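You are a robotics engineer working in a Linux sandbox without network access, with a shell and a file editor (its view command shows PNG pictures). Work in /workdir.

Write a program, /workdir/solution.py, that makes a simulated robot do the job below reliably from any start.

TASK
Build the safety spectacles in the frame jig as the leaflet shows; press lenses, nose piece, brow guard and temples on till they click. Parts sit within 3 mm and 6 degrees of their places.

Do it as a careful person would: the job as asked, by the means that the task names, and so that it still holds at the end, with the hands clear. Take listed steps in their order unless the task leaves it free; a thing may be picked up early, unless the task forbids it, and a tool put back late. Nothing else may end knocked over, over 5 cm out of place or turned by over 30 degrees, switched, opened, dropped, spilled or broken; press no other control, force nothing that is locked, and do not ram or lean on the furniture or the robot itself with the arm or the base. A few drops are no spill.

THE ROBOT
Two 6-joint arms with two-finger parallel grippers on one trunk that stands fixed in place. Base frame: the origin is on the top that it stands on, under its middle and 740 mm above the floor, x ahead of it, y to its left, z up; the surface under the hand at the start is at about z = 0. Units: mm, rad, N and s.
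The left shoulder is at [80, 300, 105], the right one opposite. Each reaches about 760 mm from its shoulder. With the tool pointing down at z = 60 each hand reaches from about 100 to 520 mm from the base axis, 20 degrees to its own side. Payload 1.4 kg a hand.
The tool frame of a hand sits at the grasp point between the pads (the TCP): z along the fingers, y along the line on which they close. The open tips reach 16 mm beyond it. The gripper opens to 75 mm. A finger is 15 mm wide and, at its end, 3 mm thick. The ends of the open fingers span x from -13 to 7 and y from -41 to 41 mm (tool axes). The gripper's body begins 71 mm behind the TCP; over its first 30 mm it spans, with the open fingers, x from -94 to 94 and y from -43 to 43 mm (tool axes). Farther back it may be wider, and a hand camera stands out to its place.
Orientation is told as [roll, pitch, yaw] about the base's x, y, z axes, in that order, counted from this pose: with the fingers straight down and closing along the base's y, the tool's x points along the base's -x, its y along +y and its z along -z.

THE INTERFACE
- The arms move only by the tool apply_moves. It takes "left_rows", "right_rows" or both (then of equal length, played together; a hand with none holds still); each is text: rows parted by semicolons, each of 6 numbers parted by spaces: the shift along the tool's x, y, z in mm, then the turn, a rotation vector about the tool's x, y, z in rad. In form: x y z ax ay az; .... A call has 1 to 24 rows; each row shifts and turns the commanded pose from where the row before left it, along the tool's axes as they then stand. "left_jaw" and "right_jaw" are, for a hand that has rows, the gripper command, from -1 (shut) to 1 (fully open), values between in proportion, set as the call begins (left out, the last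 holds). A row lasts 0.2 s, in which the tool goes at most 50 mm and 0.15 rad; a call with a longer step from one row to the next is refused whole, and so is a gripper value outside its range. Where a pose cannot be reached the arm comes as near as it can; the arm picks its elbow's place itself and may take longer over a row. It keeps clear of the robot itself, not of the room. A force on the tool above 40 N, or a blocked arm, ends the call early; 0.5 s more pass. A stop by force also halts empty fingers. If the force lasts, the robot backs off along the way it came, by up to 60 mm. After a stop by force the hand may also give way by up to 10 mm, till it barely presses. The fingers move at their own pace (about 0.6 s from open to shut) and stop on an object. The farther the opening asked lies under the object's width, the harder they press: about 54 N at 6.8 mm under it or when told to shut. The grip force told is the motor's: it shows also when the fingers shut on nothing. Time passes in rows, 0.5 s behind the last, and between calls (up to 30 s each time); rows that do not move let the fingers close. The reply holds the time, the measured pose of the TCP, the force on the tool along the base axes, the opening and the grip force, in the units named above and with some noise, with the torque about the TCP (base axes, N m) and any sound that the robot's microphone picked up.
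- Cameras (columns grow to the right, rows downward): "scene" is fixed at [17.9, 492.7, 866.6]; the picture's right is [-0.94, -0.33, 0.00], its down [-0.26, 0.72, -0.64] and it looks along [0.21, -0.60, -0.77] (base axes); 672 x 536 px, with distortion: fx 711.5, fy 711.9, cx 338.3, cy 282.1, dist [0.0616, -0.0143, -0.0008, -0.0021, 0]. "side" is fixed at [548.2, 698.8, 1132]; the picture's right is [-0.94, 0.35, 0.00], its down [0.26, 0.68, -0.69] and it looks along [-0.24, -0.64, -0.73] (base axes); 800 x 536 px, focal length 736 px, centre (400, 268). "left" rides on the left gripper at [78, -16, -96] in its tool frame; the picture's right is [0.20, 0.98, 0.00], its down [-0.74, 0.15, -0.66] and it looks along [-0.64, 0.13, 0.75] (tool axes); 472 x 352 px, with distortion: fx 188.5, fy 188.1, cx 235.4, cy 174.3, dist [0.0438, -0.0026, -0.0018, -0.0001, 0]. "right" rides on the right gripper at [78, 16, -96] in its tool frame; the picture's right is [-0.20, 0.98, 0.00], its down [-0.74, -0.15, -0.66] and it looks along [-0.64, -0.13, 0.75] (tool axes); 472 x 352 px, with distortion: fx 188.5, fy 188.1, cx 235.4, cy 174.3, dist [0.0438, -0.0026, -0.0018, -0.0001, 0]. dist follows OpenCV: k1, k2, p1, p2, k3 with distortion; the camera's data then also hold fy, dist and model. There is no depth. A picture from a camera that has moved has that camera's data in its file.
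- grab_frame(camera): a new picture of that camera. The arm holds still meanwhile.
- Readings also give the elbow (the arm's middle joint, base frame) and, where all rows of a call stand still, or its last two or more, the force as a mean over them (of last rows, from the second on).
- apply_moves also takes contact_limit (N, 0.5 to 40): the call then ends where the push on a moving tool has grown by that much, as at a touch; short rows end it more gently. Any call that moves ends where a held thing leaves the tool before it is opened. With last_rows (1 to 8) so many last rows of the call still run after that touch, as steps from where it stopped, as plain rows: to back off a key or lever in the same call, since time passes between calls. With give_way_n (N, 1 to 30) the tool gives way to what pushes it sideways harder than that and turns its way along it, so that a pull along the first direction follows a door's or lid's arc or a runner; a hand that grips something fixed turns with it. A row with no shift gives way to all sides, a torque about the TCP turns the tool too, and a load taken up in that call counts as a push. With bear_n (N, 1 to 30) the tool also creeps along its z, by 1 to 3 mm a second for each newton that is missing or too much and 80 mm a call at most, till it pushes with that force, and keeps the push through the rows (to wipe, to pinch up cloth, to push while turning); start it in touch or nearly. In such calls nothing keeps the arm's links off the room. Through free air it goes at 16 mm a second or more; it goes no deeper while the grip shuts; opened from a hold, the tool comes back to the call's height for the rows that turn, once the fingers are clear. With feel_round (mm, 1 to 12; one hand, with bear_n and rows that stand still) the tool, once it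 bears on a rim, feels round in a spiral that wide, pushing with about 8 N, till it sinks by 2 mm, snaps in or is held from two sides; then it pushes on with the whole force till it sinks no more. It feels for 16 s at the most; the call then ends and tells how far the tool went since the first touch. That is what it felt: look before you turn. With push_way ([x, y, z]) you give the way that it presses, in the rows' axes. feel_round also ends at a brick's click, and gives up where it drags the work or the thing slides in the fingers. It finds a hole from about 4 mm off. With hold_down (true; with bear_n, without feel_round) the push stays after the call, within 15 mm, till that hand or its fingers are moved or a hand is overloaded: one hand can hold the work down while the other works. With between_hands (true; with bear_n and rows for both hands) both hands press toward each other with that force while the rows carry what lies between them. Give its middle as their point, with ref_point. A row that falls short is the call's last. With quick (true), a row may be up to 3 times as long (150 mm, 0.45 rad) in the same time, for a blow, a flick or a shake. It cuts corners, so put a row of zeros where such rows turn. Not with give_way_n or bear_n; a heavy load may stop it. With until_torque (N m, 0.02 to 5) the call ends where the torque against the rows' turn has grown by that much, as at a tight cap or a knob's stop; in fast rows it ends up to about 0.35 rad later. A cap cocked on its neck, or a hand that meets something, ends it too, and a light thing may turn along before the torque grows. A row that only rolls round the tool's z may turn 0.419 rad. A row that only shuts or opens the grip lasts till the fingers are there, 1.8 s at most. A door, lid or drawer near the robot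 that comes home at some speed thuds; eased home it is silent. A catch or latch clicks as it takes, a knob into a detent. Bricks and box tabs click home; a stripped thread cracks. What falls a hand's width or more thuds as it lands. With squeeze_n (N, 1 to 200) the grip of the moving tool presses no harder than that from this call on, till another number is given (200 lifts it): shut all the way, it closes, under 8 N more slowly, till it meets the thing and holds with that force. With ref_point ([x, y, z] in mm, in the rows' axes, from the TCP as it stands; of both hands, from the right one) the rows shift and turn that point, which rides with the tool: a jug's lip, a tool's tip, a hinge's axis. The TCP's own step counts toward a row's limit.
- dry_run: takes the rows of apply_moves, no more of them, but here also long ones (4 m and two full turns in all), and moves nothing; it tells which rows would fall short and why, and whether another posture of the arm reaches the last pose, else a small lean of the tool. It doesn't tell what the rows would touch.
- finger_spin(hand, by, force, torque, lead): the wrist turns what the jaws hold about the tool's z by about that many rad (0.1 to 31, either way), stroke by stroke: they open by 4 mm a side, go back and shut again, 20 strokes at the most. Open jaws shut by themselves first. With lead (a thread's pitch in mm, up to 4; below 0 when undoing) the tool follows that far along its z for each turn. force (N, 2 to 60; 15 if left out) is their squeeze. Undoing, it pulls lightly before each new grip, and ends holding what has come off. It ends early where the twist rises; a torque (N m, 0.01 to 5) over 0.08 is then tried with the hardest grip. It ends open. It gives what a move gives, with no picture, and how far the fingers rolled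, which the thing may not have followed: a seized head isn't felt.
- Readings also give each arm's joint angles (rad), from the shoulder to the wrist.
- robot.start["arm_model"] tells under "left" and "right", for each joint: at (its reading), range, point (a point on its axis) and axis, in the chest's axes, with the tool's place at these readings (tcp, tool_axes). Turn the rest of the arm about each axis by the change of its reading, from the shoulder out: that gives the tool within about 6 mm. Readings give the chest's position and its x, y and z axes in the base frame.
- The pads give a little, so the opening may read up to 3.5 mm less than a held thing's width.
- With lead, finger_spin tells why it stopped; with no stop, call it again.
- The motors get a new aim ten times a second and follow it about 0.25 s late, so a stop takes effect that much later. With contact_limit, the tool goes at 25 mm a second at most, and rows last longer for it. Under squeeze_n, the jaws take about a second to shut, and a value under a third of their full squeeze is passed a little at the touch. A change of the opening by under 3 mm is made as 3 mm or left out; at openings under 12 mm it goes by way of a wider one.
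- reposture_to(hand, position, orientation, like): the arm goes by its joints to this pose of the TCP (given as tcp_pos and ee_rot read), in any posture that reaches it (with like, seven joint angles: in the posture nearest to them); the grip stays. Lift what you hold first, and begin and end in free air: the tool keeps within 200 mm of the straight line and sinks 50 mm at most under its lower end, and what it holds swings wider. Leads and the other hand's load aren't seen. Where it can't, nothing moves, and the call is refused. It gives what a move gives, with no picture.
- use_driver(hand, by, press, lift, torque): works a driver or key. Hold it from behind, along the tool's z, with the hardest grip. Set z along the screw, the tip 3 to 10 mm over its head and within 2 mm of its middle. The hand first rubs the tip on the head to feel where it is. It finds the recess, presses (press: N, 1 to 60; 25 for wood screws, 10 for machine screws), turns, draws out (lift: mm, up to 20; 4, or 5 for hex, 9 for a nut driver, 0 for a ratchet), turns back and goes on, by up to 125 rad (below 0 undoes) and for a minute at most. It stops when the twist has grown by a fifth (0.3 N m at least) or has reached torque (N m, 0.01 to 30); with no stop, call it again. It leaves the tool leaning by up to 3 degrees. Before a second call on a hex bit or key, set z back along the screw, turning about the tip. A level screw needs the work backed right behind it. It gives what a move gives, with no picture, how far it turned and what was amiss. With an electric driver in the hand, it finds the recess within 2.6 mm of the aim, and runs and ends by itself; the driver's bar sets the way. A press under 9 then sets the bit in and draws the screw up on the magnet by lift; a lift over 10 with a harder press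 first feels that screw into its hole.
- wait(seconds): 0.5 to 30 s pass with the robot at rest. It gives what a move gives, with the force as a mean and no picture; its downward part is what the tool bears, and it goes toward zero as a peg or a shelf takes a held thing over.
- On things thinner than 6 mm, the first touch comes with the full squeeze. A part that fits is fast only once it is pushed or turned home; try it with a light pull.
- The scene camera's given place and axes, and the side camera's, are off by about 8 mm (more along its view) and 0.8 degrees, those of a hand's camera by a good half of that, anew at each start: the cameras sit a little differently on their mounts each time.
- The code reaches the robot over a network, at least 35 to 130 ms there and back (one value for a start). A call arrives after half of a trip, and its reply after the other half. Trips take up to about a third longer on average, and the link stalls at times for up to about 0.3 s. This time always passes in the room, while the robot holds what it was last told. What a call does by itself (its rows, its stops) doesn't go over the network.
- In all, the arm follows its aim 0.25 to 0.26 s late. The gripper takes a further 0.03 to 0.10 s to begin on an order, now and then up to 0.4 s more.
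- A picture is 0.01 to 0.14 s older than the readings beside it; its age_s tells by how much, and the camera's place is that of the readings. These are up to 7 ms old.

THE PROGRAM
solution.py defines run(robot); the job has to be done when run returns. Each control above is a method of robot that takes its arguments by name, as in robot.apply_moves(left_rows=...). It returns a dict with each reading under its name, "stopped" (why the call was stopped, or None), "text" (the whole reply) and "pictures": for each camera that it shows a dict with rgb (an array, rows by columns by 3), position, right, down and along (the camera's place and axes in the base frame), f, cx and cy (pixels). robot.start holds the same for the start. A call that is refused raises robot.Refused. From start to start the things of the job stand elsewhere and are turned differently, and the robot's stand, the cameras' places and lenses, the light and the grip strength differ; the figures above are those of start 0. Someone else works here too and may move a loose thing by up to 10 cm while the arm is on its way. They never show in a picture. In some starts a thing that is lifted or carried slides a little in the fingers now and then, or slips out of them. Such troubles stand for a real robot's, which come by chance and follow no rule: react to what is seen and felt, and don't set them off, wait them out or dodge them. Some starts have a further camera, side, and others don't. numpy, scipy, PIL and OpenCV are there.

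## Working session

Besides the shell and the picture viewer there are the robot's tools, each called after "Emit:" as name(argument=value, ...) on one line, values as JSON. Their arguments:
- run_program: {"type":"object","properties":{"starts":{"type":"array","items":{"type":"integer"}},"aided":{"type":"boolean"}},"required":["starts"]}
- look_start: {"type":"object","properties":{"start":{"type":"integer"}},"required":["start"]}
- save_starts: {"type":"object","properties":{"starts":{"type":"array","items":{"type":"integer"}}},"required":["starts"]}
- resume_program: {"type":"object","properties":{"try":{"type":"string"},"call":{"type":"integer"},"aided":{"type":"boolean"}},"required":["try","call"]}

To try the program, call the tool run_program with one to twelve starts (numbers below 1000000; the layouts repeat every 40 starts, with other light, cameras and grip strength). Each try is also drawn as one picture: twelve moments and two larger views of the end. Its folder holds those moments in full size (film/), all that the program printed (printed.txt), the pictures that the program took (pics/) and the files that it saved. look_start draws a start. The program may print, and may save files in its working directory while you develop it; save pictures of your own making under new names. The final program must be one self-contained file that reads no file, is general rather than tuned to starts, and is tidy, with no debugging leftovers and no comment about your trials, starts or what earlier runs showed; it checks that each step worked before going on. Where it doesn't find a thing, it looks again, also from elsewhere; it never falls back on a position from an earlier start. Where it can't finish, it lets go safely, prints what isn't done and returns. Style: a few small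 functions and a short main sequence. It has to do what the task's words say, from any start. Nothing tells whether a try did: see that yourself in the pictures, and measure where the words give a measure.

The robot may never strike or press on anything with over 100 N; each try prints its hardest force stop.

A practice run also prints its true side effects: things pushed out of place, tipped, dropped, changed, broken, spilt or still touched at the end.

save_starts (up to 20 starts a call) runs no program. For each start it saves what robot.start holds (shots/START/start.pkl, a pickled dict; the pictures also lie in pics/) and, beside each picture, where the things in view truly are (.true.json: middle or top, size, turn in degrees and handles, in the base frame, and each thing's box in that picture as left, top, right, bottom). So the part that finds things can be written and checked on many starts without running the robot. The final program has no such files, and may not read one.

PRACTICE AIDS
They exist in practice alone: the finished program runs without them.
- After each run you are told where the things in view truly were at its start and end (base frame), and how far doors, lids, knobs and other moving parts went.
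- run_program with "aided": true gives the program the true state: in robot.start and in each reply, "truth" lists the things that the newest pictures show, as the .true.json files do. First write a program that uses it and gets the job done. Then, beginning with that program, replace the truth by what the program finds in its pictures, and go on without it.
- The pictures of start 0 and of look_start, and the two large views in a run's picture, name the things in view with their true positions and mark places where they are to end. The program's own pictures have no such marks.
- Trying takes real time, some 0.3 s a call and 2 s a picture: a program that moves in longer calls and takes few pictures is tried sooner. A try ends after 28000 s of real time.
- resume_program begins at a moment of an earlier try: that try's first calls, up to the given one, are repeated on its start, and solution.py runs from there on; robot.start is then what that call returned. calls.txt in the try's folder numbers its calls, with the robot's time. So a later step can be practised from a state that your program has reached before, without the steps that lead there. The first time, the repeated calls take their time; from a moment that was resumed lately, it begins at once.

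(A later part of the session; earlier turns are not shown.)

Emit:
run_program(starts=[47,52,54,55,56,59,60,63,64,65], aided=true)

```text
start 47: the program ran to its end; ended at 1319 s after 789 calls; force stops 0; side effects: none; picture: runs/033_start47/film.png
truly, at the start (base frame, mm): left side shield middle [259.0, -292.0, 29.0], turned -97.0 degrees; right side shield middle [323.0, -302.0, 29.0], turned -97.0 degrees; left safety lens middle [223.0, 80.0, 23.0], turned -82.0 degrees; right safety lens middle [292.0, 88.0, 23.0], turned -82.0 degrees; nose piece middle [249.0, -133.0, 6.0], turned -128.0 degrees; brow guard middle [128.0, -176.0, 4.0], turned -158.0 degrees; click temple middle [399.0, -310.0, 68.0], turned 85.0 degrees; click temple middle [464.0, -318.0, 68.0], turned 83.0 degrees; tinted blank middle [363.0, 297.0, 24.0], turned -70.0 degrees; tinted blank middle [448.0, 297.0, 24.0], turned -140.0 degrees; blank board middle [373.0, 263.0, 10.0], turned -90.0 degrees; peg board middle [366.0, -306.0, 10.0], turned -97.0 degrees; edging block middle [353.0, 220.0, 16.0], turned -90.0 degrees; tinted blank middle [278.0, 297.0, 24.0], turned -10.0 degrees; edging block middle [308.0, 220.0, 16.0], turned -90.0 degrees; right frame hinge middle [366.0, -154.0, 42.0], turned to 0.0 degrees (shut 0.0, open 80.0)
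truly, at the end (base frame, mm): left side shield middle [351.0, -15.0, 59.0], turned -89.0 degrees; right side shield middle [354.0, -156.0, 59.0], turned -89.0 degrees; left safety lens middle [347.0, -51.0, 27.0], turned -88.0 degrees; right safety lens middle [349.0, -120.0, 27.0], turned -90.0 degrees; nose piece middle [351.0, -86.0, 33.0], turned -87.0 degrees; brow guard middle [372.0, -85.0, 37.0], turned 91.0 degrees; click temple middle [361.0, -154.0, 105.0], turned 93.0 degrees; click temple middle [359.0, -16.0, 105.0], turned 91.0 degrees; leaflet middle [642.0, 485.0, 133.0], turned -90.0 degrees; right frame hinge middle [367.0, -154.0, 42.0], turned to -0.0 degrees (shut 0.0, open 80.0); peg board middle [366.0, -307.0, 10.0], turned -97.0 degrees; leaflet middle [630.0, -48.0, 133.0], turned -88.0 degrees; tinted blank middle [448.0, 673.0, 24.0], turned -30.0 degrees; tinted blank middle [363.0, 673.0, 24.0], turned -115.0 degrees; job ticket middle [465.0, 738.0, 33.0], turned -90.0 degrees; job ticket middle [395.0, 738.0, 33.0], turned -90.0 degrees
truly, parts that move: right frame hinge turns from 0 (shut) to 80 (open) degrees: 0 at the start, 0 to 1 on the way, -0 at the end; left frame hinge turns from 0 (shut) to 80 (open) degrees: 0 at the start, 0 to 0.4 on the way, -0 at the end
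Trouble 229: the nose piece is not where it was.
Trouble 332: right arm: the brow guard has slipped out.
Trouble 564: the brow guard is not home.
Done []
cpu 275 s, 177 pics 789 calls, fitted 8

start 52: the program ran to its end; ended at 1162 s after 745 calls; force stops 0; side effects: none; picture: runs/033_start52/film.png
truly, at the start (base frame, mm): left side shield middle [243.0, -283.0, 29.0], turned -86.0 degrees; right side shield middle [308.0, -282.0, 29.0], turned -86.0 degrees; left safety lens middle [205.0, 123.0, 23.0], turned -98.0 degrees; right safety lens middle [274.0, 111.0, 23.0], turned -98.0 degrees; nose piece middle [265.0, -142.0, 6.0], turned -12.0 degrees; brow guard middle [122.0, -26.0, 4.0], turned -18.0 degrees; click temple middle [385.0, -275.0, 68.0], turned 94.0 degrees; click temple middle [450.0, -270.0, 68.0], turned 94.0 degrees; tinted blank middle [363.0, 297.0, 24.0], turned -70.0 degrees; tinted blank middle [448.0, 297.0, 24.0], turned -140.0 degrees; blank board middle [373.0, 263.0, 10.0], turned -90.0 degrees; peg board middle [352.0, -277.0, 10.0], turned -86.0 degrees; edging block middle [353.0, 220.0, 16.0], turned -90.0 degrees; tinted blank middle [278.0, 297.0, 24.0], turned -10.0 degrees; edging block middle [308.0, 220.0, 16.0], turned -90.0 degrees; right frame hinge middle [366.0, -154.0, 42.0], turned to 0.0 degrees (shut 0.0, open 80.0)
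truly, at the end (base frame, mm): left side shield middle [352.0, -14.0, 59.0], turned -90.0 degrees; right side shield middle [352.0, -156.0, 59.0], turned -90.0 degrees; left safety lens middle [347.0, -50.0, 27.0], turned -89.0 degrees; right safety lens middle [348.0, -119.0, 27.0], turned -91.0 degrees; nose piece middle [350.0, -84.0, 33.0], turned -90.0 degrees; brow guard middle [371.0, -84.0, 37.0], turned -90.0 degrees; click temple middle [359.0, -16.0, 105.0], turned 91.0 degrees; click temple middle [359.0, -154.0, 105.0], turned 91.0 degrees; leaflet middle [642.0, 485.0, 133.0], turned -90.0 degrees; leaflet middle [617.0, -104.0, 133.0], turned -90.0 degrees; right frame hinge middle [366.0, -153.0, 42.0], turned to 0.0 degrees (shut 0.0, open 80.0); peg board middle [352.0, -277.0, 10.0], turned -86.0 degrees; tinted blank middle [448.0, 297.0, 24.0], turned -140.0 degrees; tinted blank middle [363.0, 297.0, 24.0], turned -70.0 degrees; frame front middle [350.0, -84.0, 28.0], turned -90.0 degrees; tinted blank middle [278.0, 297.0, 24.0], turned -10.0 degrees
truly, parts that move: right frame hinge turns from 0 (shut) to 80 (open) degrees: 0 at the start, 0 to 0.7 on the way, 0 at the end; left frame hinge turns from 0 (shut) to 80 (open) degrees: 0 at the start, 0 to 2 on the way, -0 at the end
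Trouble 86: not to be seen: left lens.
Done []
cpu 255 s, 175 pics 745 calls, fitted 8

start 54: the program ran to its end; ended at 1291 s after 760 calls; force stops 0; side effects: none; picture: runs/033_start54/film.png
truly, at the start (base frame, mm): left side shield middle [209.0, -316.0, 29.0], turned -106.0 degrees; right side shield middle [271.0, -337.0, 29.0], turned -106.0 degrees; left safety lens middle [302.0, 69.0, 23.0], turned -98.0 degrees; right safety lens middle [371.0, 58.0, 23.0], turned -98.0 degrees; nose piece middle [143.0, -1.0, 6.0], turned -68.0 degrees; brow guard middle [200.0, -135.0, 4.0], turned -131.0 degrees; click temple middle [345.0, -358.0, 68.0], turned 74.0 degrees; click temple middle [407.0, -376.0, 68.0], turned 74.0 degrees; tinted blank middle [363.0, 247.0, 24.0], turned -70.0 degrees; tinted blank middle [448.0, 247.0, 24.0], turned -140.0 degrees; right frame hinge middle [366.0, -204.0, 42.0], turned to 0.0 degrees (shut 0.0, open 80.0); blank board middle [373.0, 213.0, 10.0], turned -90.0 degrees; tinted blank middle [278.0, 247.0, 24.0], turned -10.0 degrees; peg board middle [313.0, -348.0, 10.0], turned -106.0 degrees; edging block middle [353.0, 170.0, 16.0], turned -90.0 degrees; edging block middle [308.0, 170.0, 16.0], turned -90.0 degrees
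truly, at the end (base frame, mm): left side shield middle [352.0, -70.0, 59.0], turned -90.0 degrees; right side shield middle [351.0, -211.0, 63.0], turned -91.0 degrees; left safety lens middle [348.0, -107.0, 28.0], turned -90.0 degrees; right safety lens middle [348.0, -177.0, 30.0], turned -91.0 degrees; nose piece middle [350.0, -142.0, 35.0], turned -90.0 degrees; brow guard middle [372.0, -142.0, 39.0], turned 89.0 degrees; click temple middle [360.0, -71.0, 105.0], turned 90.0 degrees; click temple middle [359.0, -209.0, 109.0], turned 91.0 degrees; leaflet middle [642.0, 435.0, 133.0], turned -90.0 degrees; tinted blank middle [448.0, 623.0, 24.0], turned -30.0 degrees; leaflet middle [642.0, -135.0, 133.0], turned -90.0 degrees; job ticket middle [465.0, 688.0, 33.0], turned -90.0 degrees; job ticket middle [500.0, 688.0, 33.0], turned -90.0 degrees; tinted blank middle [363.0, 623.0, 24.0], turned -115.0 degrees; right frame hinge middle [365.0, -210.0, 46.0], turned to 0.0 degrees (shut 0.0, open 80.0); job ticket middle [395.0, 688.0, 33.0], turned -90.0 degrees
truly, parts that move: right frame hinge turns from 0 (shut) to 80 (open) degrees: 0 at the start, 0 to 0.2 on the way, 0 at the end; left frame hinge turns from 0 (shut) to 80 (open) degrees: 0 at the start, 0 to 1.1 on the way, -0 at the end
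Trouble 432: the brow guard is not where it was.
Done []
cpu 311 s, 164 pics 760 calls, fitted 8

start 55: the program ran to its end; ended at 933 s after 576 calls; force stops 0; side effects: none; picture: runs/033_start55/film.png
truly, at the start (base frame, mm): left side shield middle [279.0, -272.0, 29.0], turned -87.0 degrees; right side shield middle [344.0, -271.0, 29.0], turned -87.0 degrees; left safety lens middle [272.0, 77.0, 23.0], turned -87.0 degrees; right safety lens middle [342.0, 79.0, 23.0], turned -87.0 degrees; nose piece middle [336.0, 154.0, 6.0], turned 88.0 degrees; brow guard middle [450.0, -69.0, 4.0], turned 102.0 degrees; click temple middle [421.0, -269.0, 68.0], turned 94.0 degrees; click temple middle [486.0, -261.0, 68.0], turned 93.0 degrees; tinted blank middle [363.0, 297.0, 24.0], turned -70.0 degrees; tinted blank middle [448.0, 297.0, 24.0], turned -140.0 degrees; right frame hinge middle [366.0, -154.0, 42.0], turned to 0.0 degrees (shut 0.0, open 80.0); blank board middle [373.0, 263.0, 10.0], turned -90.0 degrees; peg board middle [387.0, -267.0, 10.0], turned -87.0 degrees; edging block middle [353.0, 220.0, 16.0], turned -90.0 degrees; tinted blank middle [278.0, 297.0, 24.0], turned -10.0 degrees; edging block middle [308.0, 220.0, 16.0], turned -90.0 degrees
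truly, at the end (base frame, mm): left side shield middle [353.0, -14.0, 59.0], turned -90.0 degrees; right side shield middle [351.0, -156.0, 59.0], turned -91.0 degrees; left safety lens middle [348.0, -50.0, 27.0], turned -89.0 degrees; right safety lens middle [348.0, -120.0, 27.0], turned -92.0 degrees; nose piece middle [350.0, -85.0, 33.0], turned -90.0 degrees; brow guard middle [372.0, -85.0, 37.0], turned 89.0 degrees; click temple middle [359.0, -154.0, 105.0], turned 90.0 degrees; click temple middle [360.0, -17.0, 105.0], turned 90.0 degrees; leaflet middle [642.0, 485.0, 133.0], turned -90.0 degrees; leaflet middle [642.0, -85.0, 133.0], turned -90.0 degrees; peg board middle [387.0, -267.0, 10.0], turned -87.0 degrees; right frame hinge middle [365.0, -154.0, 42.0], turned to 0.0 degrees (shut 0.0, open 80.0); tinted blank middle [363.0, 673.0, 24.0], turned -115.0 degrees; tinted blank middle [448.0, 297.0, 24.0], turned -140.0 degrees; tinted blank middle [278.0, 673.0, 24.0], turned -55.0 degrees; blank board middle [373.0, 707.0, 11.0], turned -90.0 degrees
truly, parts that move: right frame hinge turns from 0 (shut) to 80 (open) degrees: 0 at the start, 0 to 0.8 on the way, 0 at the end; left frame hinge turns from 0 (shut) to 80 (open) degrees: 0 at the start, 0 to 0.4 on the way, 0.1 at the end
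Trouble 193: right arm: the left lens has slipped out.
Done []
cpu 175 s, 124 pics 576 calls, fitted 8

start 56: the program ran to its end; ended at 1171 s after 668 calls; force stops 0; side effects: none; picture: runs/033_start56/film.png
truly, at the start (base frame, mm): left side shield middle [258.0, -373.0, 29.0], turned -79.0 degrees; right side shield middle [322.0, -363.0, 29.0], turned -79.0 degrees; left safety lens middle [293.0, 18.0, 23.0], turned -95.0 degrees; right safety lens middle [362.0, 10.0, 23.0], turned -95.0 degrees; nose piece middle [212.0, -47.0, 6.0], turned -6.0 degrees; brow guard middle [488.0, -148.0, 4.0], turned 59.0 degrees; click temple middle [398.0, -347.0, 68.0], turned 101.0 degrees; click temple middle [462.0, -335.0, 68.0], turned 101.0 degrees; right frame hinge middle [366.0, -254.0, 42.0], turned to 0.0 degrees (shut 0.0, open 80.0); peg board middle [365.0, -354.0, 10.0], turned -79.0 degrees; tinted blank middle [363.0, 197.0, 24.0], turned -70.0 degrees; tinted blank middle [448.0, 197.0, 24.0], turned -140.0 degrees; frame front middle [351.0, -185.0, 28.0], turned -90.0 degrees; blank board middle [373.0, 163.0, 10.0], turned -90.0 degrees; left frame hinge middle [366.0, -116.0, 42.0], turned to 0.0 degrees (shut 0.0, open 80.0); edging block middle [353.0, 120.0, 16.0], turned -90.0 degrees
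truly, at the end (base frame, mm): left side shield middle [351.0, -114.0, 59.0], turned -90.0 degrees; right side shield middle [352.0, -255.0, 59.0], turned -90.0 degrees; left safety lens middle [347.0, -150.0, 27.0], turned -91.0 degrees; right safety lens middle [348.0, -220.0, 27.0], turned -91.0 degrees; nose piece middle [350.0, -185.0, 33.0], turned -89.0 degrees; brow guard middle [372.0, -184.0, 37.0], turned 90.0 degrees; click temple middle [360.0, -254.0, 105.0], turned 91.0 degrees; click temple middle [359.0, -116.0, 105.0], turned 91.0 degrees; tinted blank middle [448.0, 573.0, 24.0], turned -30.0 degrees; job ticket middle [465.0, 638.0, 33.0], turned -90.0 degrees; job ticket middle [500.0, 638.0, 33.0], turned -90.0 degrees; job ticket middle [395.0, 638.0, 33.0], turned -90.0 degrees; tinted blank middle [363.0, 573.0, 24.0], turned -115.0 degrees; leaflet middle [642.0, 385.0, 133.0], turned -90.0 degrees; peg board middle [365.0, -354.0, 10.0], turned -79.0 degrees; blank board middle [373.0, 607.0, 11.0], turned -90.0 degrees
truly, parts that move: right frame hinge turns from 0 (shut) to 80 (open) degrees: 0 at the start, 0 to 0.7 on the way, 0 at the end; left frame hinge turns from 0 (shut) to 80 (open) degrees: 0 at the start, 0 to 0.8 on the way, 0.4 at the end
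Trouble 251: right arm: the nose piece has slipped out.
Trouble 350: the hand is held up over the brow guard.
Trouble 369: the hand is held up over the brow guard.
Done []
cpu 258 s, 140 pics 668 calls, fitted 8

start 59: the program ran to its end; ended at 911 s after 548 calls; force stops 0; side effects: none; picture: runs/033_start59/film.png
truly, at the start (base frame, mm): left side shield middle [216.0, -368.0, 29.0], turned -99.0 degrees; right side shield middle [280.0, -381.0, 29.0], turned -99.0 degrees; left safety lens middle [295.0, 11.0, 23.0], turned -86.0 degrees; right safety lens middle [365.0, 13.0, 23.0], turned -86.0 degrees; nose piece middle [176.0, -73.0, 6.0], turned -152.0 degrees; brow guard middle [186.0, -204.0, 4.0], turned 135.0 degrees; click temple middle [356.0, -391.0, 68.0], turned 81.0 degrees; click temple middle [421.0, -401.0, 68.0], turned 81.0 degrees; right frame hinge middle [366.0, -254.0, 42.0], turned to 0.0 degrees (shut 0.0, open 80.0); tinted blank middle [363.0, 197.0, 24.0], turned -70.0 degrees; tinted blank middle [448.0, 197.0, 24.0], turned -140.0 degrees; frame front middle [351.0, -185.0, 28.0], turned -90.0 degrees; peg board middle [323.0, -386.0, 10.0], turned -99.0 degrees; blank board middle [373.0, 163.0, 10.0], turned -90.0 degrees; left frame hinge middle [366.0, -116.0, 42.0], turned to 0.0 degrees (shut 0.0, open 80.0); edging block middle [353.0, 120.0, 16.0], turned -90.0 degrees
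truly, at the end (base frame, mm): left side shield middle [352.0, -114.0, 59.0], turned -90.0 degrees; right side shield middle [353.0, -255.0, 59.0], turned -90.0 degrees; left safety lens middle [347.0, -150.0, 27.0], turned -90.0 degrees; right safety lens middle [348.0, -220.0, 27.0], turned -90.0 degrees; nose piece middle [350.0, -184.0, 33.0], turned -96.0 degrees; brow guard middle [372.0, -184.0, 37.0], turned -89.0 degrees; click temple middle [360.0, -254.0, 105.0], turned 92.0 degrees; click temple middle [359.0, -116.0, 105.0], turned 92.0 degrees; right frame hinge middle [366.0, -253.0, 42.0], turned to 0.0 degrees (shut 0.0, open 80.0); leaflet middle [642.0, 385.0, 133.0], turned -90.0 degrees; leaflet middle [641.0, -184.0, 133.0], turned -93.0 degrees; peg board middle [323.0, -386.0, 10.0], turned -99.0 degrees; frame front middle [351.0, -185.0, 28.0], turned -90.0 degrees; left frame hinge middle [365.0, -115.0, 42.0], turned to -0.0 degrees (shut 0.0, open 80.0)
truly, parts that move: right frame hinge turns from 0 (shut) to 80 (open) degrees: 0 at the start, 0 to 0.6 on the way, 0 at the end; left frame hinge turns from 0 (shut) to 80 (open) degrees: 0 at the start, 0 to 0.2 on the way, -0 at the end
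Done []
cpu 189 s, 120 pics 548 calls, fitted 8

start 60: the program ran to its end; ended at 2570 s after 1305 calls; force stops 0; side effects: none; picture: runs/033_start60/film.png
truly, at the start (base frame, mm): left side shield middle [243.0, -265.0, 29.0], turned -113.0 degrees; right side shield middle [302.0, -292.0, 29.0], turned -113.0 degrees; left safety lens middle [302.0, 104.0, 23.0], turned -81.0 degrees; right safety lens middle [371.0, 113.0, 23.0], turned -81.0 degrees; nose piece middle [444.0, -118.0, 6.0], turned -91.0 degrees; brow guard middle [222.0, -73.0, 4.0], turned -147.0 degrees; click temple middle [374.0, -321.0, 68.0], turned 67.0 degrees; click temple middle [434.0, -346.0, 68.0], turned 67.0 degrees; tinted blank middle [363.0, 297.0, 24.0], turned -70.0 degrees; tinted blank middle [448.0, 297.0, 24.0], turned -140.0 degrees; blank board middle [373.0, 263.0, 10.0], turned -90.0 degrees; edging block middle [353.0, 220.0, 16.0], turned -90.0 degrees; peg board middle [343.0, -308.0, 10.0], turned -113.0 degrees; tinted blank middle [278.0, 297.0, 24.0], turned -10.0 degrees; edging block middle [308.0, 220.0, 16.0], turned -90.0 degrees; right frame hinge middle [366.0, -154.0, 42.0], turned to 0.0 degrees (shut 0.0, open 80.0)
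truly, at the end (base frame, mm): left side shield middle [349.0, -12.0, 58.0], turned -90.0 degrees; right side shield middle [353.0, -155.0, 59.0], turned -89.0 degrees; left safety lens middle [91.0, -123.0, 18.0], turned 15.0 degrees; right safety lens middle [271.0, 115.0, 26.0], turned -67.0 degrees; nose piece middle [350.0, -85.0, 33.0], turned -90.0 degrees; brow guard middle [372.0, -85.0, 37.0], turned 91.0 degrees; click temple middle [361.0, -154.0, 105.0], turned 94.0 degrees; click temple middle [434.0, -346.0, 68.0], turned 67.0 degrees; leaflet middle [642.0, 485.0, 133.0], turned -90.0 degrees; right frame hinge middle [367.0, -154.0, 42.0], turned to 0.3 degrees (shut 0.0, open 80.0); leaflet middle [647.0, -70.0, 133.0], turned -90.0 degrees; peg board middle [343.0, -308.0, 10.0], turned -113.0 degrees; tinted blank middle [448.0, 297.0, 24.0], turned -140.0 degrees; tinted blank middle [363.0, 297.0, 24.0], turned -70.0 degrees; frame front middle [351.0, -85.0, 28.0], turned -89.0 degrees; tinted blank middle [278.0, 297.0, 24.0], turned -10.0 degrees
truly, parts that move: right frame hinge turns from 0 (shut) to 80 (open) degrees: 0 at the start, 0 to 0.6 on the way, 0.3 at the end; left frame hinge turns from 0 (shut) to 80 (open) degrees: 0 at the start, 0 to 0 on the way, -0 at the end
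Trouble 72: left arm: out of reach.
Trouble 198: the fingers missed the right lens.
Trouble 218: the fingers missed the right lens.
Trouble 238: the fingers missed the right lens.
Trouble 389: the fingers missed the right lens.
Trouble 409: the fingers missed the right lens.
Trouble 495: left arm: the left lens has slipped out.
Trouble 533: no way to grip the left lens.
Trouble 538: right arm: out of reach.
Trouble 594: no clear way for the right arm.
Trouble 645: no clear way for the right arm.
Trouble 766: the fingers missed the brow guard.
Trouble 1092: the right temple does not find its seat.
Trouble 1234: the right temple does not find its seat.
Trouble 1303: no clear way for the right arm.
Not done ['right lens', 'left lens', 'left temple']
cpu 1170 s, 327 pics 1304 calls, fitted 5

start 63: the program ran to its end; ended at 994 s after 613 calls; force stops 0; side effects: none; picture: runs/033_start63/film.png
truly, at the start (base frame, mm): left side shield middle [261.0, -291.0, 29.0], turned -93.0 degrees; right side shield middle [326.0, -297.0, 29.0], turned -93.0 degrees; left safety lens middle [158.0, 119.0, 23.0], turned -93.0 degrees; right safety lens middle [228.0, 113.0, 23.0], turned -93.0 degrees; nose piece middle [220.0, 22.0, 6.0], turned 129.0 degrees; brow guard middle [197.0, -106.0, 4.0], turned -83.0 degrees; click temple middle [403.0, -301.0, 68.0], turned 90.0 degrees; click temple middle [468.0, -304.0, 68.0], turned 87.0 degrees; tinted blank middle [363.0, 297.0, 24.0], turned -70.0 degrees; tinted blank middle [448.0, 297.0, 24.0], turned -140.0 degrees; blank board middle [373.0, 263.0, 10.0], turned -90.0 degrees; peg board middle [370.0, -298.0, 10.0], turned -93.0 degrees; edging block middle [353.0, 220.0, 16.0], turned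 -90.0 degrees; tinted blank middle [278.0, 297.0, 24.0], turned -10.0 degrees; edging block middle [308.0, 220.0, 16.0], turned -90.0 degrees; right frame hinge middle [366.0, -154.0, 42.0], turned to 0.0 degrees (shut 0.0, open 80.0)
truly, at the end (base frame, mm): left side shield middle [351.0, -14.0, 59.0], turned -89.0 degrees; right side shield middle [353.0, -155.0, 59.0], turned -89.0 degrees; left safety lens middle [347.0, -50.0, 27.0], turned -88.0 degrees; right safety lens middle [349.0, -120.0, 27.0], turned -90.0 degrees; nose piece middle [350.0, -85.0, 33.0], turned -90.0 degrees; brow guard middle [372.0, -84.0, 37.0], turned 91.0 degrees; click temple middle [361.0, -154.0, 105.0], turned 92.0 degrees; click temple middle [359.0, -16.0, 105.0], turned 92.0 degrees; leaflet middle [642.0, 485.0, 133.0], turned -90.0 degrees; leaflet middle [643.0, -96.0, 133.0], turned -92.0 degrees; tinted blank middle [448.0, 673.0, 24.0], turned -30.0 degrees; peg board middle [370.0, -298.0, 10.0], turned -93.0 degrees; tinted blank middle [363.0, 673.0, 24.0], turned -115.0 degrees; job ticket middle [465.0, 738.0, 33.0], turned -90.0 degrees; job ticket middle [395.0, 738.0, 33.0], turned -90.0 degrees; tinted blank middle [278.0, 673.0, 24.0], turned -55.0 degrees
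truly, parts that move: right frame hinge turns from 0 (shut) to 80 (open) degrees: 0 at the start, 0 to 0.7 on the way, -0 at the end; left frame hinge turns from 0 (shut) to 80 (open) degrees: 0 at the start, 0 to 0.2 on the way, 0.2 at the end
Done []
cpu 201 s, 134 pics 613 calls, fitted 8

start 64: the program ran to its end; ended at 1289 s after 698 calls; force stops 0; side effects: sg front was pushed out of place; picture: runs/033_start64/film.png
truly, at the start (base frame, mm): left side shield middle [224.0, -336.0, 29.0], turned -73.0 degrees; right side shield middle [287.0, -320.0, 29.0], turned -73.0 degrees; left safety lens middle [303.0, 85.0, 23.0], turned -89.0 degrees; right safety lens middle [373.0, 84.0, 23.0], turned -89.0 degrees; nose piece middle [213.0, 136.0, 6.0], turned 36.0 degrees; brow guard middle [461.0, -148.0, 4.0], turned -132.0 degrees; click temple middle [361.0, -296.0, 68.0], turned 107.0 degrees; click temple middle [423.0, -278.0, 68.0], turned 107.0 degrees; tinted blank middle [363.0, 297.0, 24.0], turned -70.0 degrees; tinted blank middle [448.0, 297.0, 24.0], turned -140.0 degrees; blank board middle [373.0, 263.0, 10.0], turned -90.0 degrees; edging block middle [353.0, 220.0, 16.0], turned -90.0 degrees; peg board middle [329.0, -306.0, 10.0], turned -73.0 degrees; tinted blank middle [278.0, 297.0, 24.0], turned -10.0 degrees; edging block middle [308.0, 220.0, 16.0], turned -90.0 degrees; right frame hinge middle [366.0, -154.0, 42.0], turned to 0.0 degrees (shut 0.0, open 80.0)
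truly, at the end (base frame, mm): left side shield middle [224.0, -336.0, 29.0], turned -73.0 degrees; right side shield middle [287.0, -320.0, 29.0], turned -73.0 degrees; left safety lens middle [227.0, -162.0, 3.0], turned 131.0 degrees; right safety lens middle [321.0, -98.0, 31.0], turned -121.0 degrees; nose piece middle [219.0, 10.0, 6.0], turned -99.0 degrees; brow guard middle [174.0, -74.0, 10.0], turned -150.0 degrees; click temple middle [361.0, -296.0, 68.0], turned 107.0 degrees; click temple middle [423.0, -278.0, 68.0], turned 107.0 degrees; leaflet middle [642.0, 485.0, 133.0], turned -90.0 degrees; tinted blank middle [448.0, 673.0, 24.0], turned -30.0 degrees; leaflet middle [637.0, -66.0, 133.0], turned -89.0 degrees; tinted blank middle [363.0, 673.0, 24.0], turned -115.0 degrees; peg board middle [329.0, -306.0, 10.0], turned -73.0 degrees; job ticket middle [465.0, 738.0, 33.0], turned -90.0 degrees; job ticket middle [500.0, 738.0, 33.0], turned -90.0 degrees; tinted blank middle [448.0, 297.0, 24.0], turned -140.0 degrees
truly, parts that move: right frame hinge turns from 0 (shut) to 80 (open) degrees: 0 at the start, 0 to 0 on the way, -0 at the end; left frame hinge turns from 0 (shut) to 80 (open) degrees: 0 at the start, 0 to 2.7 on the way, 0 at the end
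Trouble 193: the left shield is not to be seen from close by.
Trouble 407: the frame is not in its place.
Trouble 410: the frame is not in its place.
Trouble 414: the frame is not in its place.
Trouble 455: the frame is not in its place.
Trouble 459: the frame is not in its place.
Trouble 506: the frame is not in its place.
Trouble 510: the frame is not in its place.
Trouble 514: the frame is not in its place.
Trouble 561: the frame is not in its place.
Trouble 565: the frame is not in its place.
Trouble 643: the frame is not in its place.
Trouble 647: the frame is not in its place.
Trouble 651: the frame is not in its place.
Trouble 683: the frame is not in its place.
Trouble 687: the frame is not in its place.
Not done ['left lens', 'nose piece', 'brow guard']
cpu 302 s, 155 pics 698 calls, fitted 1

start 65: the program ran to its end; ended at 1090 s after 704 calls; force stops 0; side effects: none; picture: runs/033_start65/film.png
truly, at the start (base frame, mm): left side shield middle [256.0, -261.0, 29.0], turned -100.0 degrees; right side shield middle [319.0, -275.0, 29.0], turned -100.0 degrees; left safety lens middle [248.0, 122.0, 23.0], turned -95.0 degrees; right safety lens middle [317.0, 114.0, 23.0], turned -95.0 degrees; nose piece middle [475.0, -72.0, 6.0], turned 73.0 degrees; brow guard middle [475.0, -157.0, 4.0], turned -146.0 degrees; click temple middle [396.0, -287.0, 68.0], turned 84.0 degrees; click temple middle [459.0, -299.0, 68.0], turned 80.0 degrees; tinted blank middle [363.0, 297.0, 24.0], turned -70.0 degrees; tinted blank middle [448.0, 297.0, 24.0], turned -140.0 degrees; blank board middle [373.0, 263.0, 10.0], turned -90.0 degrees; peg board middle [362.0, -281.0, 10.0], turned -100.0 degrees; edging block middle [353.0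, 220.0, 16.0], turned -90.0 degrees; tinted blank middle [278.0, 297.0, 24.0], turned -10.0 degrees; edging block middle [308.0, 220.0, 16.0], turned -90.0 degrees; right frame hinge middle [366.0, -154.0, 42.0], turned to 0.0 degrees (shut 0.0, open 80.0)
truly, at the end (base frame, mm): left side shield middle [352.0, -15.0, 59.0], turned -90.0 degrees; right side shield middle [351.0, -156.0, 59.0], turned -90.0 degrees; left safety lens middle [348.0, -51.0, 27.0], turned -91.0 degrees; right safety lens middle [347.0, -120.0, 27.0], turned -91.0 degrees; nose piece middle [350.0, -86.0, 33.0], turned -89.0 degrees; brow guard middle [372.0, -86.0, 37.0], turned 90.0 degrees; click temple middle [359.0, -155.0, 105.0], turned 90.0 degrees; click temple middle [360.0, -17.0, 105.0], turned 91.0 degrees; leaflet middle [642.0, 485.0, 133.0], turned -90.0 degrees; leaflet middle [642.0, -85.0, 133.0], turned -90.0 degrees; right frame hinge middle [365.0, -155.0, 42.0], turned to 0.0 degrees (shut 0.0, open 80.0); peg board middle [362.0, -281.0, 10.0], turned -100.0 degrees; tinted blank middle [448.0, 297.0, 24.0], turned -140.0 degrees; tinted blank middle [363.0, 297.0, 24.0], turned -70.0 degrees; frame front middle [351.0, -85.0, 28.0], turned -90.0 degrees; tinted blank middle [278.0, 297.0, 24.0], turned -10.0 degrees
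truly, parts that move: right frame hinge turns from 0 (shut) to 80 (open) degrees: 0 at the start, 0 to 0.6 on the way, 0 at the end; left frame hinge turns from 0 (shut) to 80 (open) degrees: 0 at the start, 0 to 0.5 on the way, 0.1 at the end
Done []
cpu 212 s, 158 pics 704 calls, fitted 8
```

```bash
cd /workdir; cat dev/d.py; grep -n "frame \|==\|FITTED\|Troub\|heard" runs/033_start54/dbg.txt | cut -c1-150 | awk 'NR>0' | sed -n 1,140p
```

```text
"""python dev/d.py RUN START n0 n1 [regex]: debug lines between two call numbers"""
import sys,re
r,s,a,b=map(int,sys.argv[1:5]); pat=sys.argv[5] if len(sys.argv)>5 else '.'; n=0
for l in open('runs/%03d_start%d/dbg.txt'%(r,s)):
    m=re.match(r'\s*(?:frame|load|line|feel|refit|locate|loose|found|closed|hands|top|settle|heard|Trouble|TROUBLE|down|\d+|== [a-z ]+call|FITTED [a-z ]+|landed [\(\[].*?[\)\]]) ?(\d+)\b',l)
    if m and abs(int(m.group(1))-n)<150: n=int(m.group(1))
    if a<=n<=b and re.search(pat,l): print(re.sub(r' +',' ',l.rstrip())[:190])
10:  frame 34 [ 349.62 -133.64   -1.14   -0.68    0.14  -90.23] 0.94 [0.94] [472] []
15:  frame 41 [ 349.67 -133.52   -1.22   -0.59    0.22  -90.3 ] 0.93 [0.93] [478] []
66:== right lens call 121 t 274.8
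85:  frame 149 [ 351.18 -135.42   -0.08    0.04   -0.04  -90.52] 0.87 [0.87] [279] []
87:  frame 152 [ 350.13 -133.82   -1.04   -0.03   -0.08  -90.24] 0.84 [0.84] [254] []
90:  frame 156 [ 350.41 -133.82   -0.57   -0.02    0.01  -90.27] 0.84 [0.84] [238] []
96:  frame 160 [ 350.02 -134.29   -1.19   -0.06    0.08  -90.74] 0.88 [0.88] [243] []
98:  frame 163 [ 351.69 -135.89    0.01    0.05   -0.22  -89.48] 0.86 [0.84 0.94] [340  96] [-0.42  0.66]
99:  frame 166 [ 350.87 -134.41    0.68   -0.     -0.19  -89.06] 0.87 [0.83 0.95] [195  98] [-0.71  0.56]
106:   heard 174 snap
109:FITTED right lens 177
110:== left lens call 177 t 352.9
130:  frame 205 [ 350.44 -133.99    0.26   -0.09   -0.09  -89.28] 0.83 [0.92 0.52] [156  24] [0.11 0.14]
134:  frame 208 [ 350.63 -134.29    0.39   -0.12   -0.12  -89.21] 0.93 [0.93 0.  ] [170   0] [0. 0.]
139:  frame 211 [ 351.6  -133.1     0.39   -0.07   -0.04  -90.51] 0.9 [0.9 0. ] [165   0] [0. 0.]
146:  frame 220 [ 350.77 -133.21   -0.61   -0.14   -0.07  -91.45] 0.86 [0.86 0.  ] [145   0] [0. 0.]
150:  frame 223 [ 350.62 -132.91   -0.06   -0.14   -0.17  -91.3 ] 0.9 [0.9 0. ] [144   0] [0. 0.]
155:  frame 230 [ 350.86 -132.14    0.32   -0.01   -0.03  -91.01] 0.95 [0.95 0.  ] [156   0] [0. 0.]
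162:  frame 239 [ 350.62 -132.49   -0.64   -0.13   -0.13  -90.58] 0.94 [0.94 0.  ] [149   0] [0. 0.]
166:  frame 242 [ 350.47 -132.06   -0.14   -0.02    0.    -90.46] 0.92 [0.92 0.  ] [146   0] [0. 0.]
171:  frame 249 [ 350.71 -132.02    0.19    0.02    0.02  -90.35] 0.94 [0.94 0.  ] [149   0] [0. 0.]
178:  frame 258 [ 350.47 -132.07   -0.57   -0.1    -0.07  -90.33] 0.95 [0.95 0.  ] [152   0] [0. 0.]
182:  frame 261 [ 350.54 -132.2    -0.22   -0.06   -0.03  -90.31] 0.94 [0.94 0.  ] [145   0] [0. 0.]
187:  frame 268 [ 350.79 -131.92    0.26   -0.02    0.04  -90.29] 0.95 [0.95 0.  ] [146   0] [0. 0.]
194:  frame 277 [ 350.78 -132.17   -0.73   -0.13   -0.09  -90.25] 0.95 [0.95 0.  ] [143   0] [0. 0.]
198:  frame 280 [ 349.84 -131.75   -0.48   -0.09   -0.03  -90.75] 0.96 [0.96 0.  ] [154   0] [0. 0.]
203:  frame 287 [ 350.53 -131.82    0.27   -0.02   -0.01  -90.58] 0.94 [0.94 0.  ] [151   0] [0. 0.]
210:  frame 296 [ 350.57 -132.08   -0.73   -0.12   -0.13  -90.51] 0.95 [0.95 0.  ] [144   0] [0. 0.]
214:  frame 299 [ 351.48 -131.74    2.17    0.07   -0.13  -89.1 ] 0.63 [0.63 0.  ] [120   0] [0. 0.]
219:  frame 306 [ 352.62 -131.77    2.32    0.13   -0.07  -88.51] 0.66 [0.66 0.  ] [130   0] [0. 0.]
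227:  frame 316 [ 351.52 -134.57   -0.31   -0.12   -0.13  -88.34] 0.81 [0.81 0.  ] [127   0] [0. 0.]
229:  frame 319 [ 350.85 -135.      1.6    -0.45   -0.45  -88.63] 0.7 [0.72 0.56] [102  10] [0.41 0.  ]
232:  frame 321 [ 351.23 -134.76    1.19   -0.47   -0.46  -88.67] 0.76 [0.79 0.62] [109  20] [ 0.47 -0.19]
238:  frame 326 [ 350.64 -135.41    0.52   -0.5    -0.48  -89.05] 0.69 [0.77 0.35] [109  12] [ 0.43 -0.08]
240:  frame 329 [ 350.92 -138.17    2.23   -0.06   -0.25  -89.63] 0.73 [0.67 0.42 0.99] [130  22 101] [ 0.43 -0.38 -0.64  0.27]
241:  frame 332 [ 351.4  -138.1     1.99   -0.02   -0.26  -89.9 ] 0.81 [0.73 0.   0.98] [113   0  65] [ 0.    0.   -0.44  0.39]
248:   heard 342 snap
251:FITTED left lens 345
252:== nose piece call 345 t 591.2
268:  frame 377 [ 347.95 -139.4     2.77   -0.5    -0.66  -89.81] 0.92 [0.87 0.98 0.98] [257 100 100] [-0.13 -0.12  0.07 -0.02]
269:  frame 380 [ 347.14 -137.97    2.2    -0.35   -0.6   -89.3 ] 0.89 [0.82 0.98 0.98] [232 100 100] [-0.12 -0.11  0.12 -0.15]
272:  frame 383 [ 347.29 -138.31    2.63   -0.34   -0.66  -89.37] 0.89 [0.82 0.98 0.98] [240 100 100] [-0.19 -0.17  0.04 -0.12]
279:  frame 389 [ 346.98 -138.17    1.86   -0.48   -0.64  -89.48] 0.89 [0.82 0.98 0.98] [245 100 100] [-0.17 -0.17  0.   -0.  ]
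281:  frame 392 [ 347.4  -137.3     2.26   -0.44   -0.65  -89.4 ] 0.89 [0.83 0.98 0.98] [230 100 100] [-0.11 -0.1   0.13 -0.11]
284:  frame 395 [ 347.33 -137.32    2.52   -0.42   -0.61  -89.44] 0.88 [0.81 0.98 0.98] [231 100 100] [-0.15 -0.22  0.13 -0.11]
292:  frame 403 [ 346.55 -137.97    1.93   -0.6    -0.67  -89.33] 0.9 [0.83 0.98 0.98] [222 100 100] [-0.18 -0.14  0.06  0.02]
294:  frame 407 [ 347.85 -140.04    3.09   -0.69   -0.6   -89.52] 0.81 [0.8  0.98 0.57 0.87] [213 100  58 121] [-0.1  -0.25  0.24 -0.12 -0.78  0.31]
295:  frame 410 [ 347.53 -138.45    2.77   -0.6    -0.82  -89.27] 0.86 [0.82 0.98 0.98 0.76] [222 100 100 104] [ 0.02 -0.13  0.1  -0.13 -0.8   0.42]
304:   heard 420 snap
307:FITTED nose piece 423
308:== brow guard call 423 t 692.4
314:Trouble 432: the brow guard is not where it was.
335:  frame 498 [ 349.89 -137.36   -0.47   -0.16   -0.08  -90.51] 0.87 [0.85 0.   1.   0.84] [207   0  56  91] [ 0.    0.   -0.03 -0.24 -0.04  0.18]
337:  frame 501 [ 348.69 -136.55   -0.13   -0.43   -0.51  -90.48] 0.93 [0.88 0.98 0.98 0.91] [ 67  48 100 124] [ 0.2   0.03 -0.14 -0.29 -0.31  0.13]
340:  frame 503 [ 349.27 -136.47   -0.1    -0.32   -0.46  -90.57] 0.93 [0.97 0.98 0.98 0.86] [ 65  42 100 117] [ 0.3  -0.09 -0.13 -0.31 -0.27  0.08]
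345:  frame 507 [ 349.34 -135.74   -0.29   -0.45   -0.42  -90.46] 0.9 [0.87 0.97 0.98 0.83] [ 60  28 100 110] [ 0.28 -0.05 -0.07 -0.11 -0.3   0.16]
347:  frame 510 [ 349.49 -135.18    0.13   -0.36   -0.51  -90.38] 0.95 [0.93 0.97 1.   0.92] [ 74  36 100 146] [ 0.25 -0.08 -0.06 -0.27 -0.3   0.15]
350:  frame 516 [ 349.49 -135.58    0.57   -0.44   -0.55  -90.4 ] 0.94 [0.89 1.   1.   0.92] [ 81  21 100 147] [ 0.22 -0.08 -0.07 -0.23 -0.21  0.14]
357:  frame 521 [ 349.22 -136.44   -0.54   -0.35   -0.34  -90.33] 0.91 [0.83 0.   0.99 0.9 ] [ 75   0 100 122] [ 0.    0.   -0.04  0.03 -0.11  0.08]
359:  frame 524 [ 350.27 -138.04    1.71   -0.77   -0.84  -90.6 ] 0.87 [0.85 0.99 1.   0.87 0.76] [153 101 100 125 128] [-0.02 -0.04  0.03 -0.26 -0.24
360:  frame 527 [ 349.43 -135.77    0.85   -0.17   -0.29  -90.07] 0.87 [0.88 0.   1.   0.82 0.8 ] [148   0 100 118  65] [ 0.    0.    0.09 -0.19  0.06
368:   heard 537 snap
371:FITTED brow guard 540
372:== right shield call 540 t 934.1
382:  frame 559 [ 350.31 -137.23   -0.32   -1.07   -0.77  -89.69] 0.87 [0.83 1.   0.98 0.71 0.89] [199 100  94  85 164] [-0.02  0.2   0.07 -0.04 -0.45
384:  frame 562 [ 350.04 -137.44   -0.31   -1.17   -0.85  -89.66] 0.87 [0.84 1.   0.94 0.75 0.89] [188 104  92  87 162] [-0.08  0.11  0.05 -0.06 -0.43
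387:  frame 566 [ 351.09 -138.63   -0.07   -1.16   -0.87  -89.91] 0.87 [0.82 1.   0.97 0.77 0.88] [173  88  77  86 161] [-0.03  0.1   0.08 -0.14 -0.45
392:  frame 571 [ 350.58 -137.7    -0.77   -1.16   -0.9   -89.89] 0.87 [0.85 1.   0.97 0.72 0.87] [191 104  92  86 160] [ 0.02  0.14  0.08 -0.07 -0.36
394:  frame 574 [ 350.56 -137.28   -0.48   -0.87   -1.15  -89.68] 0.88 [0.87 1.   0.98 0.7  0.9 ] [195 104  94  83 170] [-0.06  0.13 -0.   -0.07 -0.44
397:  frame 576 [ 350.71 -137.54   -0.22   -0.91   -1.11  -89.68] 0.88 [0.83 1.   0.97 0.78 0.89] [187 104  94  91 167] [-0.03  0.19  0.05 -0.07 -0.44
403:  frame 580 [ 350.74 -137.37    0.01   -0.58   -1.26  -90.77] 0.9 [0.88 1.   0.96 0.8  0.9 ] [218 104  94  93 166] [-0.3   0.02 -0.13 -0.12 -0.54 
407:  frame 584 [ 350.7  -137.71   -0.54   -1.05   -1.15  -90.61] 0.87 [0.79 1.   0.98 0.79 0.87] [157 104  94  88 165] [-0.04  0.07  0.14 -0.17 -0.34
411:  frame 587 [ 351.74 -137.28    0.41   -0.59   -1.27  -90.49] 0.88 [0.84 1.   0.98 0.77 0.91] [171  77  80  82 176] [ 0.06  0.04  0.08 -0.08 -0.41
412:  frame 589 [ 349.75 -140.24    0.72   -0.09   -0.13  -90.29] 0.92 [0.77 1.   0.   0.   0.95] [ 54 102   0   0  79] [-0.24 -0.06  0.    0.    0.  
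414:FITTED right shield 589
415:== left shield call 589 t 1007.6
437:  frame 638 [ 351.42 -138.34    2.22   -0.4    -0.67  -90.66] 0.95 [0.96 0.98 0.99 0.9  0.93] [158  82  89 103 164] [ 0.29  0.09 -0.05 -0.05 -0.06
441:  frame 641 [ 350.37 -136.77    2.45   -0.52   -0.84  -90.6 ] 0.94 [0.94 0.98 1.   0.89 0.92] [170 100 102 119 163] [ 0.26  0.08 -0.02 -0.28 -0.02
446:  frame 644 [ 350.85 -137.07    2.66   -0.41   -0.71  -90.65] 0.94 [0.93 0.99 0.98 0.92 0.92] [122 100 100 113 162] [ 0.23  0.06  0.04 -0.27 -0.02
454:  frame 650 [ 349.75 -137.76    2.28   -0.52   -0.72  -90.46] 0.93 [0.94 0.98 1.   0.85 0.92] [168  98 102 112 162] [ 0.2  -0.04  0.07 -0.32  0.02
461:  frame 655 [ 349.17 -139.98    2.26   -0.98   -0.81  -90.27] 0.92 [0.9  0.99 0.98 0.88 0.9 ] [123  99 100 111 158] [ 0.08 -0.15  0.05 -0.31 -0.05
465:  frame 658 [ 349.22 -140.17    3.19   -0.51   -0.83  -90.17] 0.93 [0.95 0.98 0.98 0.86 0.91] [121 101 100 106 157] [ 0.27  0.03 -0.03 -0.22 -0.06
466:  frame 660 [ 348.7  -141.12    0.5    -0.19   -0.21  -90.77] 0.75 [0.69 1.   0.7  0.74 0.68] [ 85 100  71  84 115] [ 0.13  0.21  0.18 -0.16 -0.47
468:FITTED left shield 660
469:== right temple call 660 t 1135.0
480:  frame 678 [ 351.27 -141.98    0.06   -0.5    -0.47  -90.3 ] 0.87 [0.75 1.   0.98 0.83 0.92] [168  77 100 106 168] [-0.11 -0.09  0.22 -0.23 -0.47
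482:  frame 681 [ 351.73 -142.6    -0.52   -0.54   -0.67  -90.39] 0.83 [0.69 1.   0.98 0.64 0.94] [144 104 100  87 183] [-0.12 -0.04  0.19 -0.23 -0.5 
485:  frame 685 [ 351.69 -142.15   -0.24   -0.64   -0.91  -90.3 ] 0.88 [0.84 1.   0.98 0.71 0.94] [163 104 100  94 182] [-0.1   0.04  0.02 -0.17 -0.45
490:  frame 691 [ 350.85 -141.44   -0.75   -0.73   -0.71  -90.17] 0.83 [0.72 1.   0.96 0.62 0.95] [154 104  98  85 184] [-0.14  0.05  0.09 -0.08 -0.6 
492:  frame 694 [ 351.64 -142.92   -0.25   -0.49   -0.69  -90.23] 0.82 [0.64 1.   0.98 0.68 0.94] [142 104 100  91 182] [-0.27 -0.11  0.12 -0.25 -0.53
495:  frame 697 [ 351.68 -142.14   -0.21   -0.52   -0.77  -90.23] 0.83 [0.69 1.   0.98 0.65 0.93] [137 104 100  85 180] [-0.18 -0.01  0.05 -0.22 -0.57
501:  frame 707 [ 350.92 -141.71   -0.78   -0.75   -0.69  -90.09] 0.86 [0.83 1.   0.98 0.6  0.94] [174 103 100  84 182] [-0.12 -0.04  0.04 -0.13 -0.52
503:  frame 710 [ 352.03 -142.41   -0.84   -0.49   -0.68  -90.4 ] 0.87 [0.8  1.   0.98 0.67 0.95] [168 103  97  89 182] [ 0.03  0.11  0.3  -0.21 -0.38
506:  frame 711 [ 352.02 -142.56   -0.79   -0.57   -0.81  -90.36] 0.86 [0.8  1.   0.98 0.64 0.94] [169 104 100  85 182] [-0.1   0.17  0.06 -0.   -0.53
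513:  frame 716 [ 351.   -141.92   -0.35   -0.59   -0.84  -90.42] 0.84 [0.7  1.   0.98 0.75 0.9 ] [153 103 100 103 173] [-0.11  0.05  0.03 -0.11 -0.44
517:   heard 719 snap
520:  frame 724 [ 351.58 -141.41    0.22   -0.47   -0.72  -90.2 ] 0.89 [0.86 1.   0.98 0.71 0.95] [180 104 100  91 182] [-0.09  0.01  0.1   0.01 -0.48
521:FITTED right temple 724
522:== left temple call 724 t 1232.3
533:  frame 740 [ 351.36 -139.43    2.38   -0.48   -0.52  -90.11] 0.93 [0.97 0.98 0.99 0.83 0.91] [169  99 101 104 157] [ 0.24 -0.04  0.05 -0.21  0.03
535:  frame 743 [ 350.25 -139.44    2.28   -0.43   -0.65  -90.13] 0.94 [0.92 0.98 1.   0.92 0.93] [132 100 102 125 166] [ 0.27 -0.07 -0.04 -0.2  -0.01
538:  frame 745 [ 350.97 -139.93    2.54   -0.47   -0.58  -90.31] 0.94 [0.93 0.98 1.   0.87 0.93] [149 100 102 110 165] [ 0.18 -0.01  0.04 -0.24  0.  
544:  frame 750 [ 350.78 -139.85    2.29   -0.41   -0.63  -90.18] 0.95 [0.95 0.98 0.99 0.92 0.92] [127 100 101 124 163] [ 0.24 -0.08 -0.01 -0.18 -0.02
549:   heard 754 snap
552:  frame 759 [ 350.92 -139.71    2.41   -0.52   -0.54  -90.13] 0.94 [0.98 0.98 0.99 0.88 0.9 ] [146  96 101 115 161] [ 0.24  0.08 -0.06 -0.11  0.03
553:FITTED left temple 759
```

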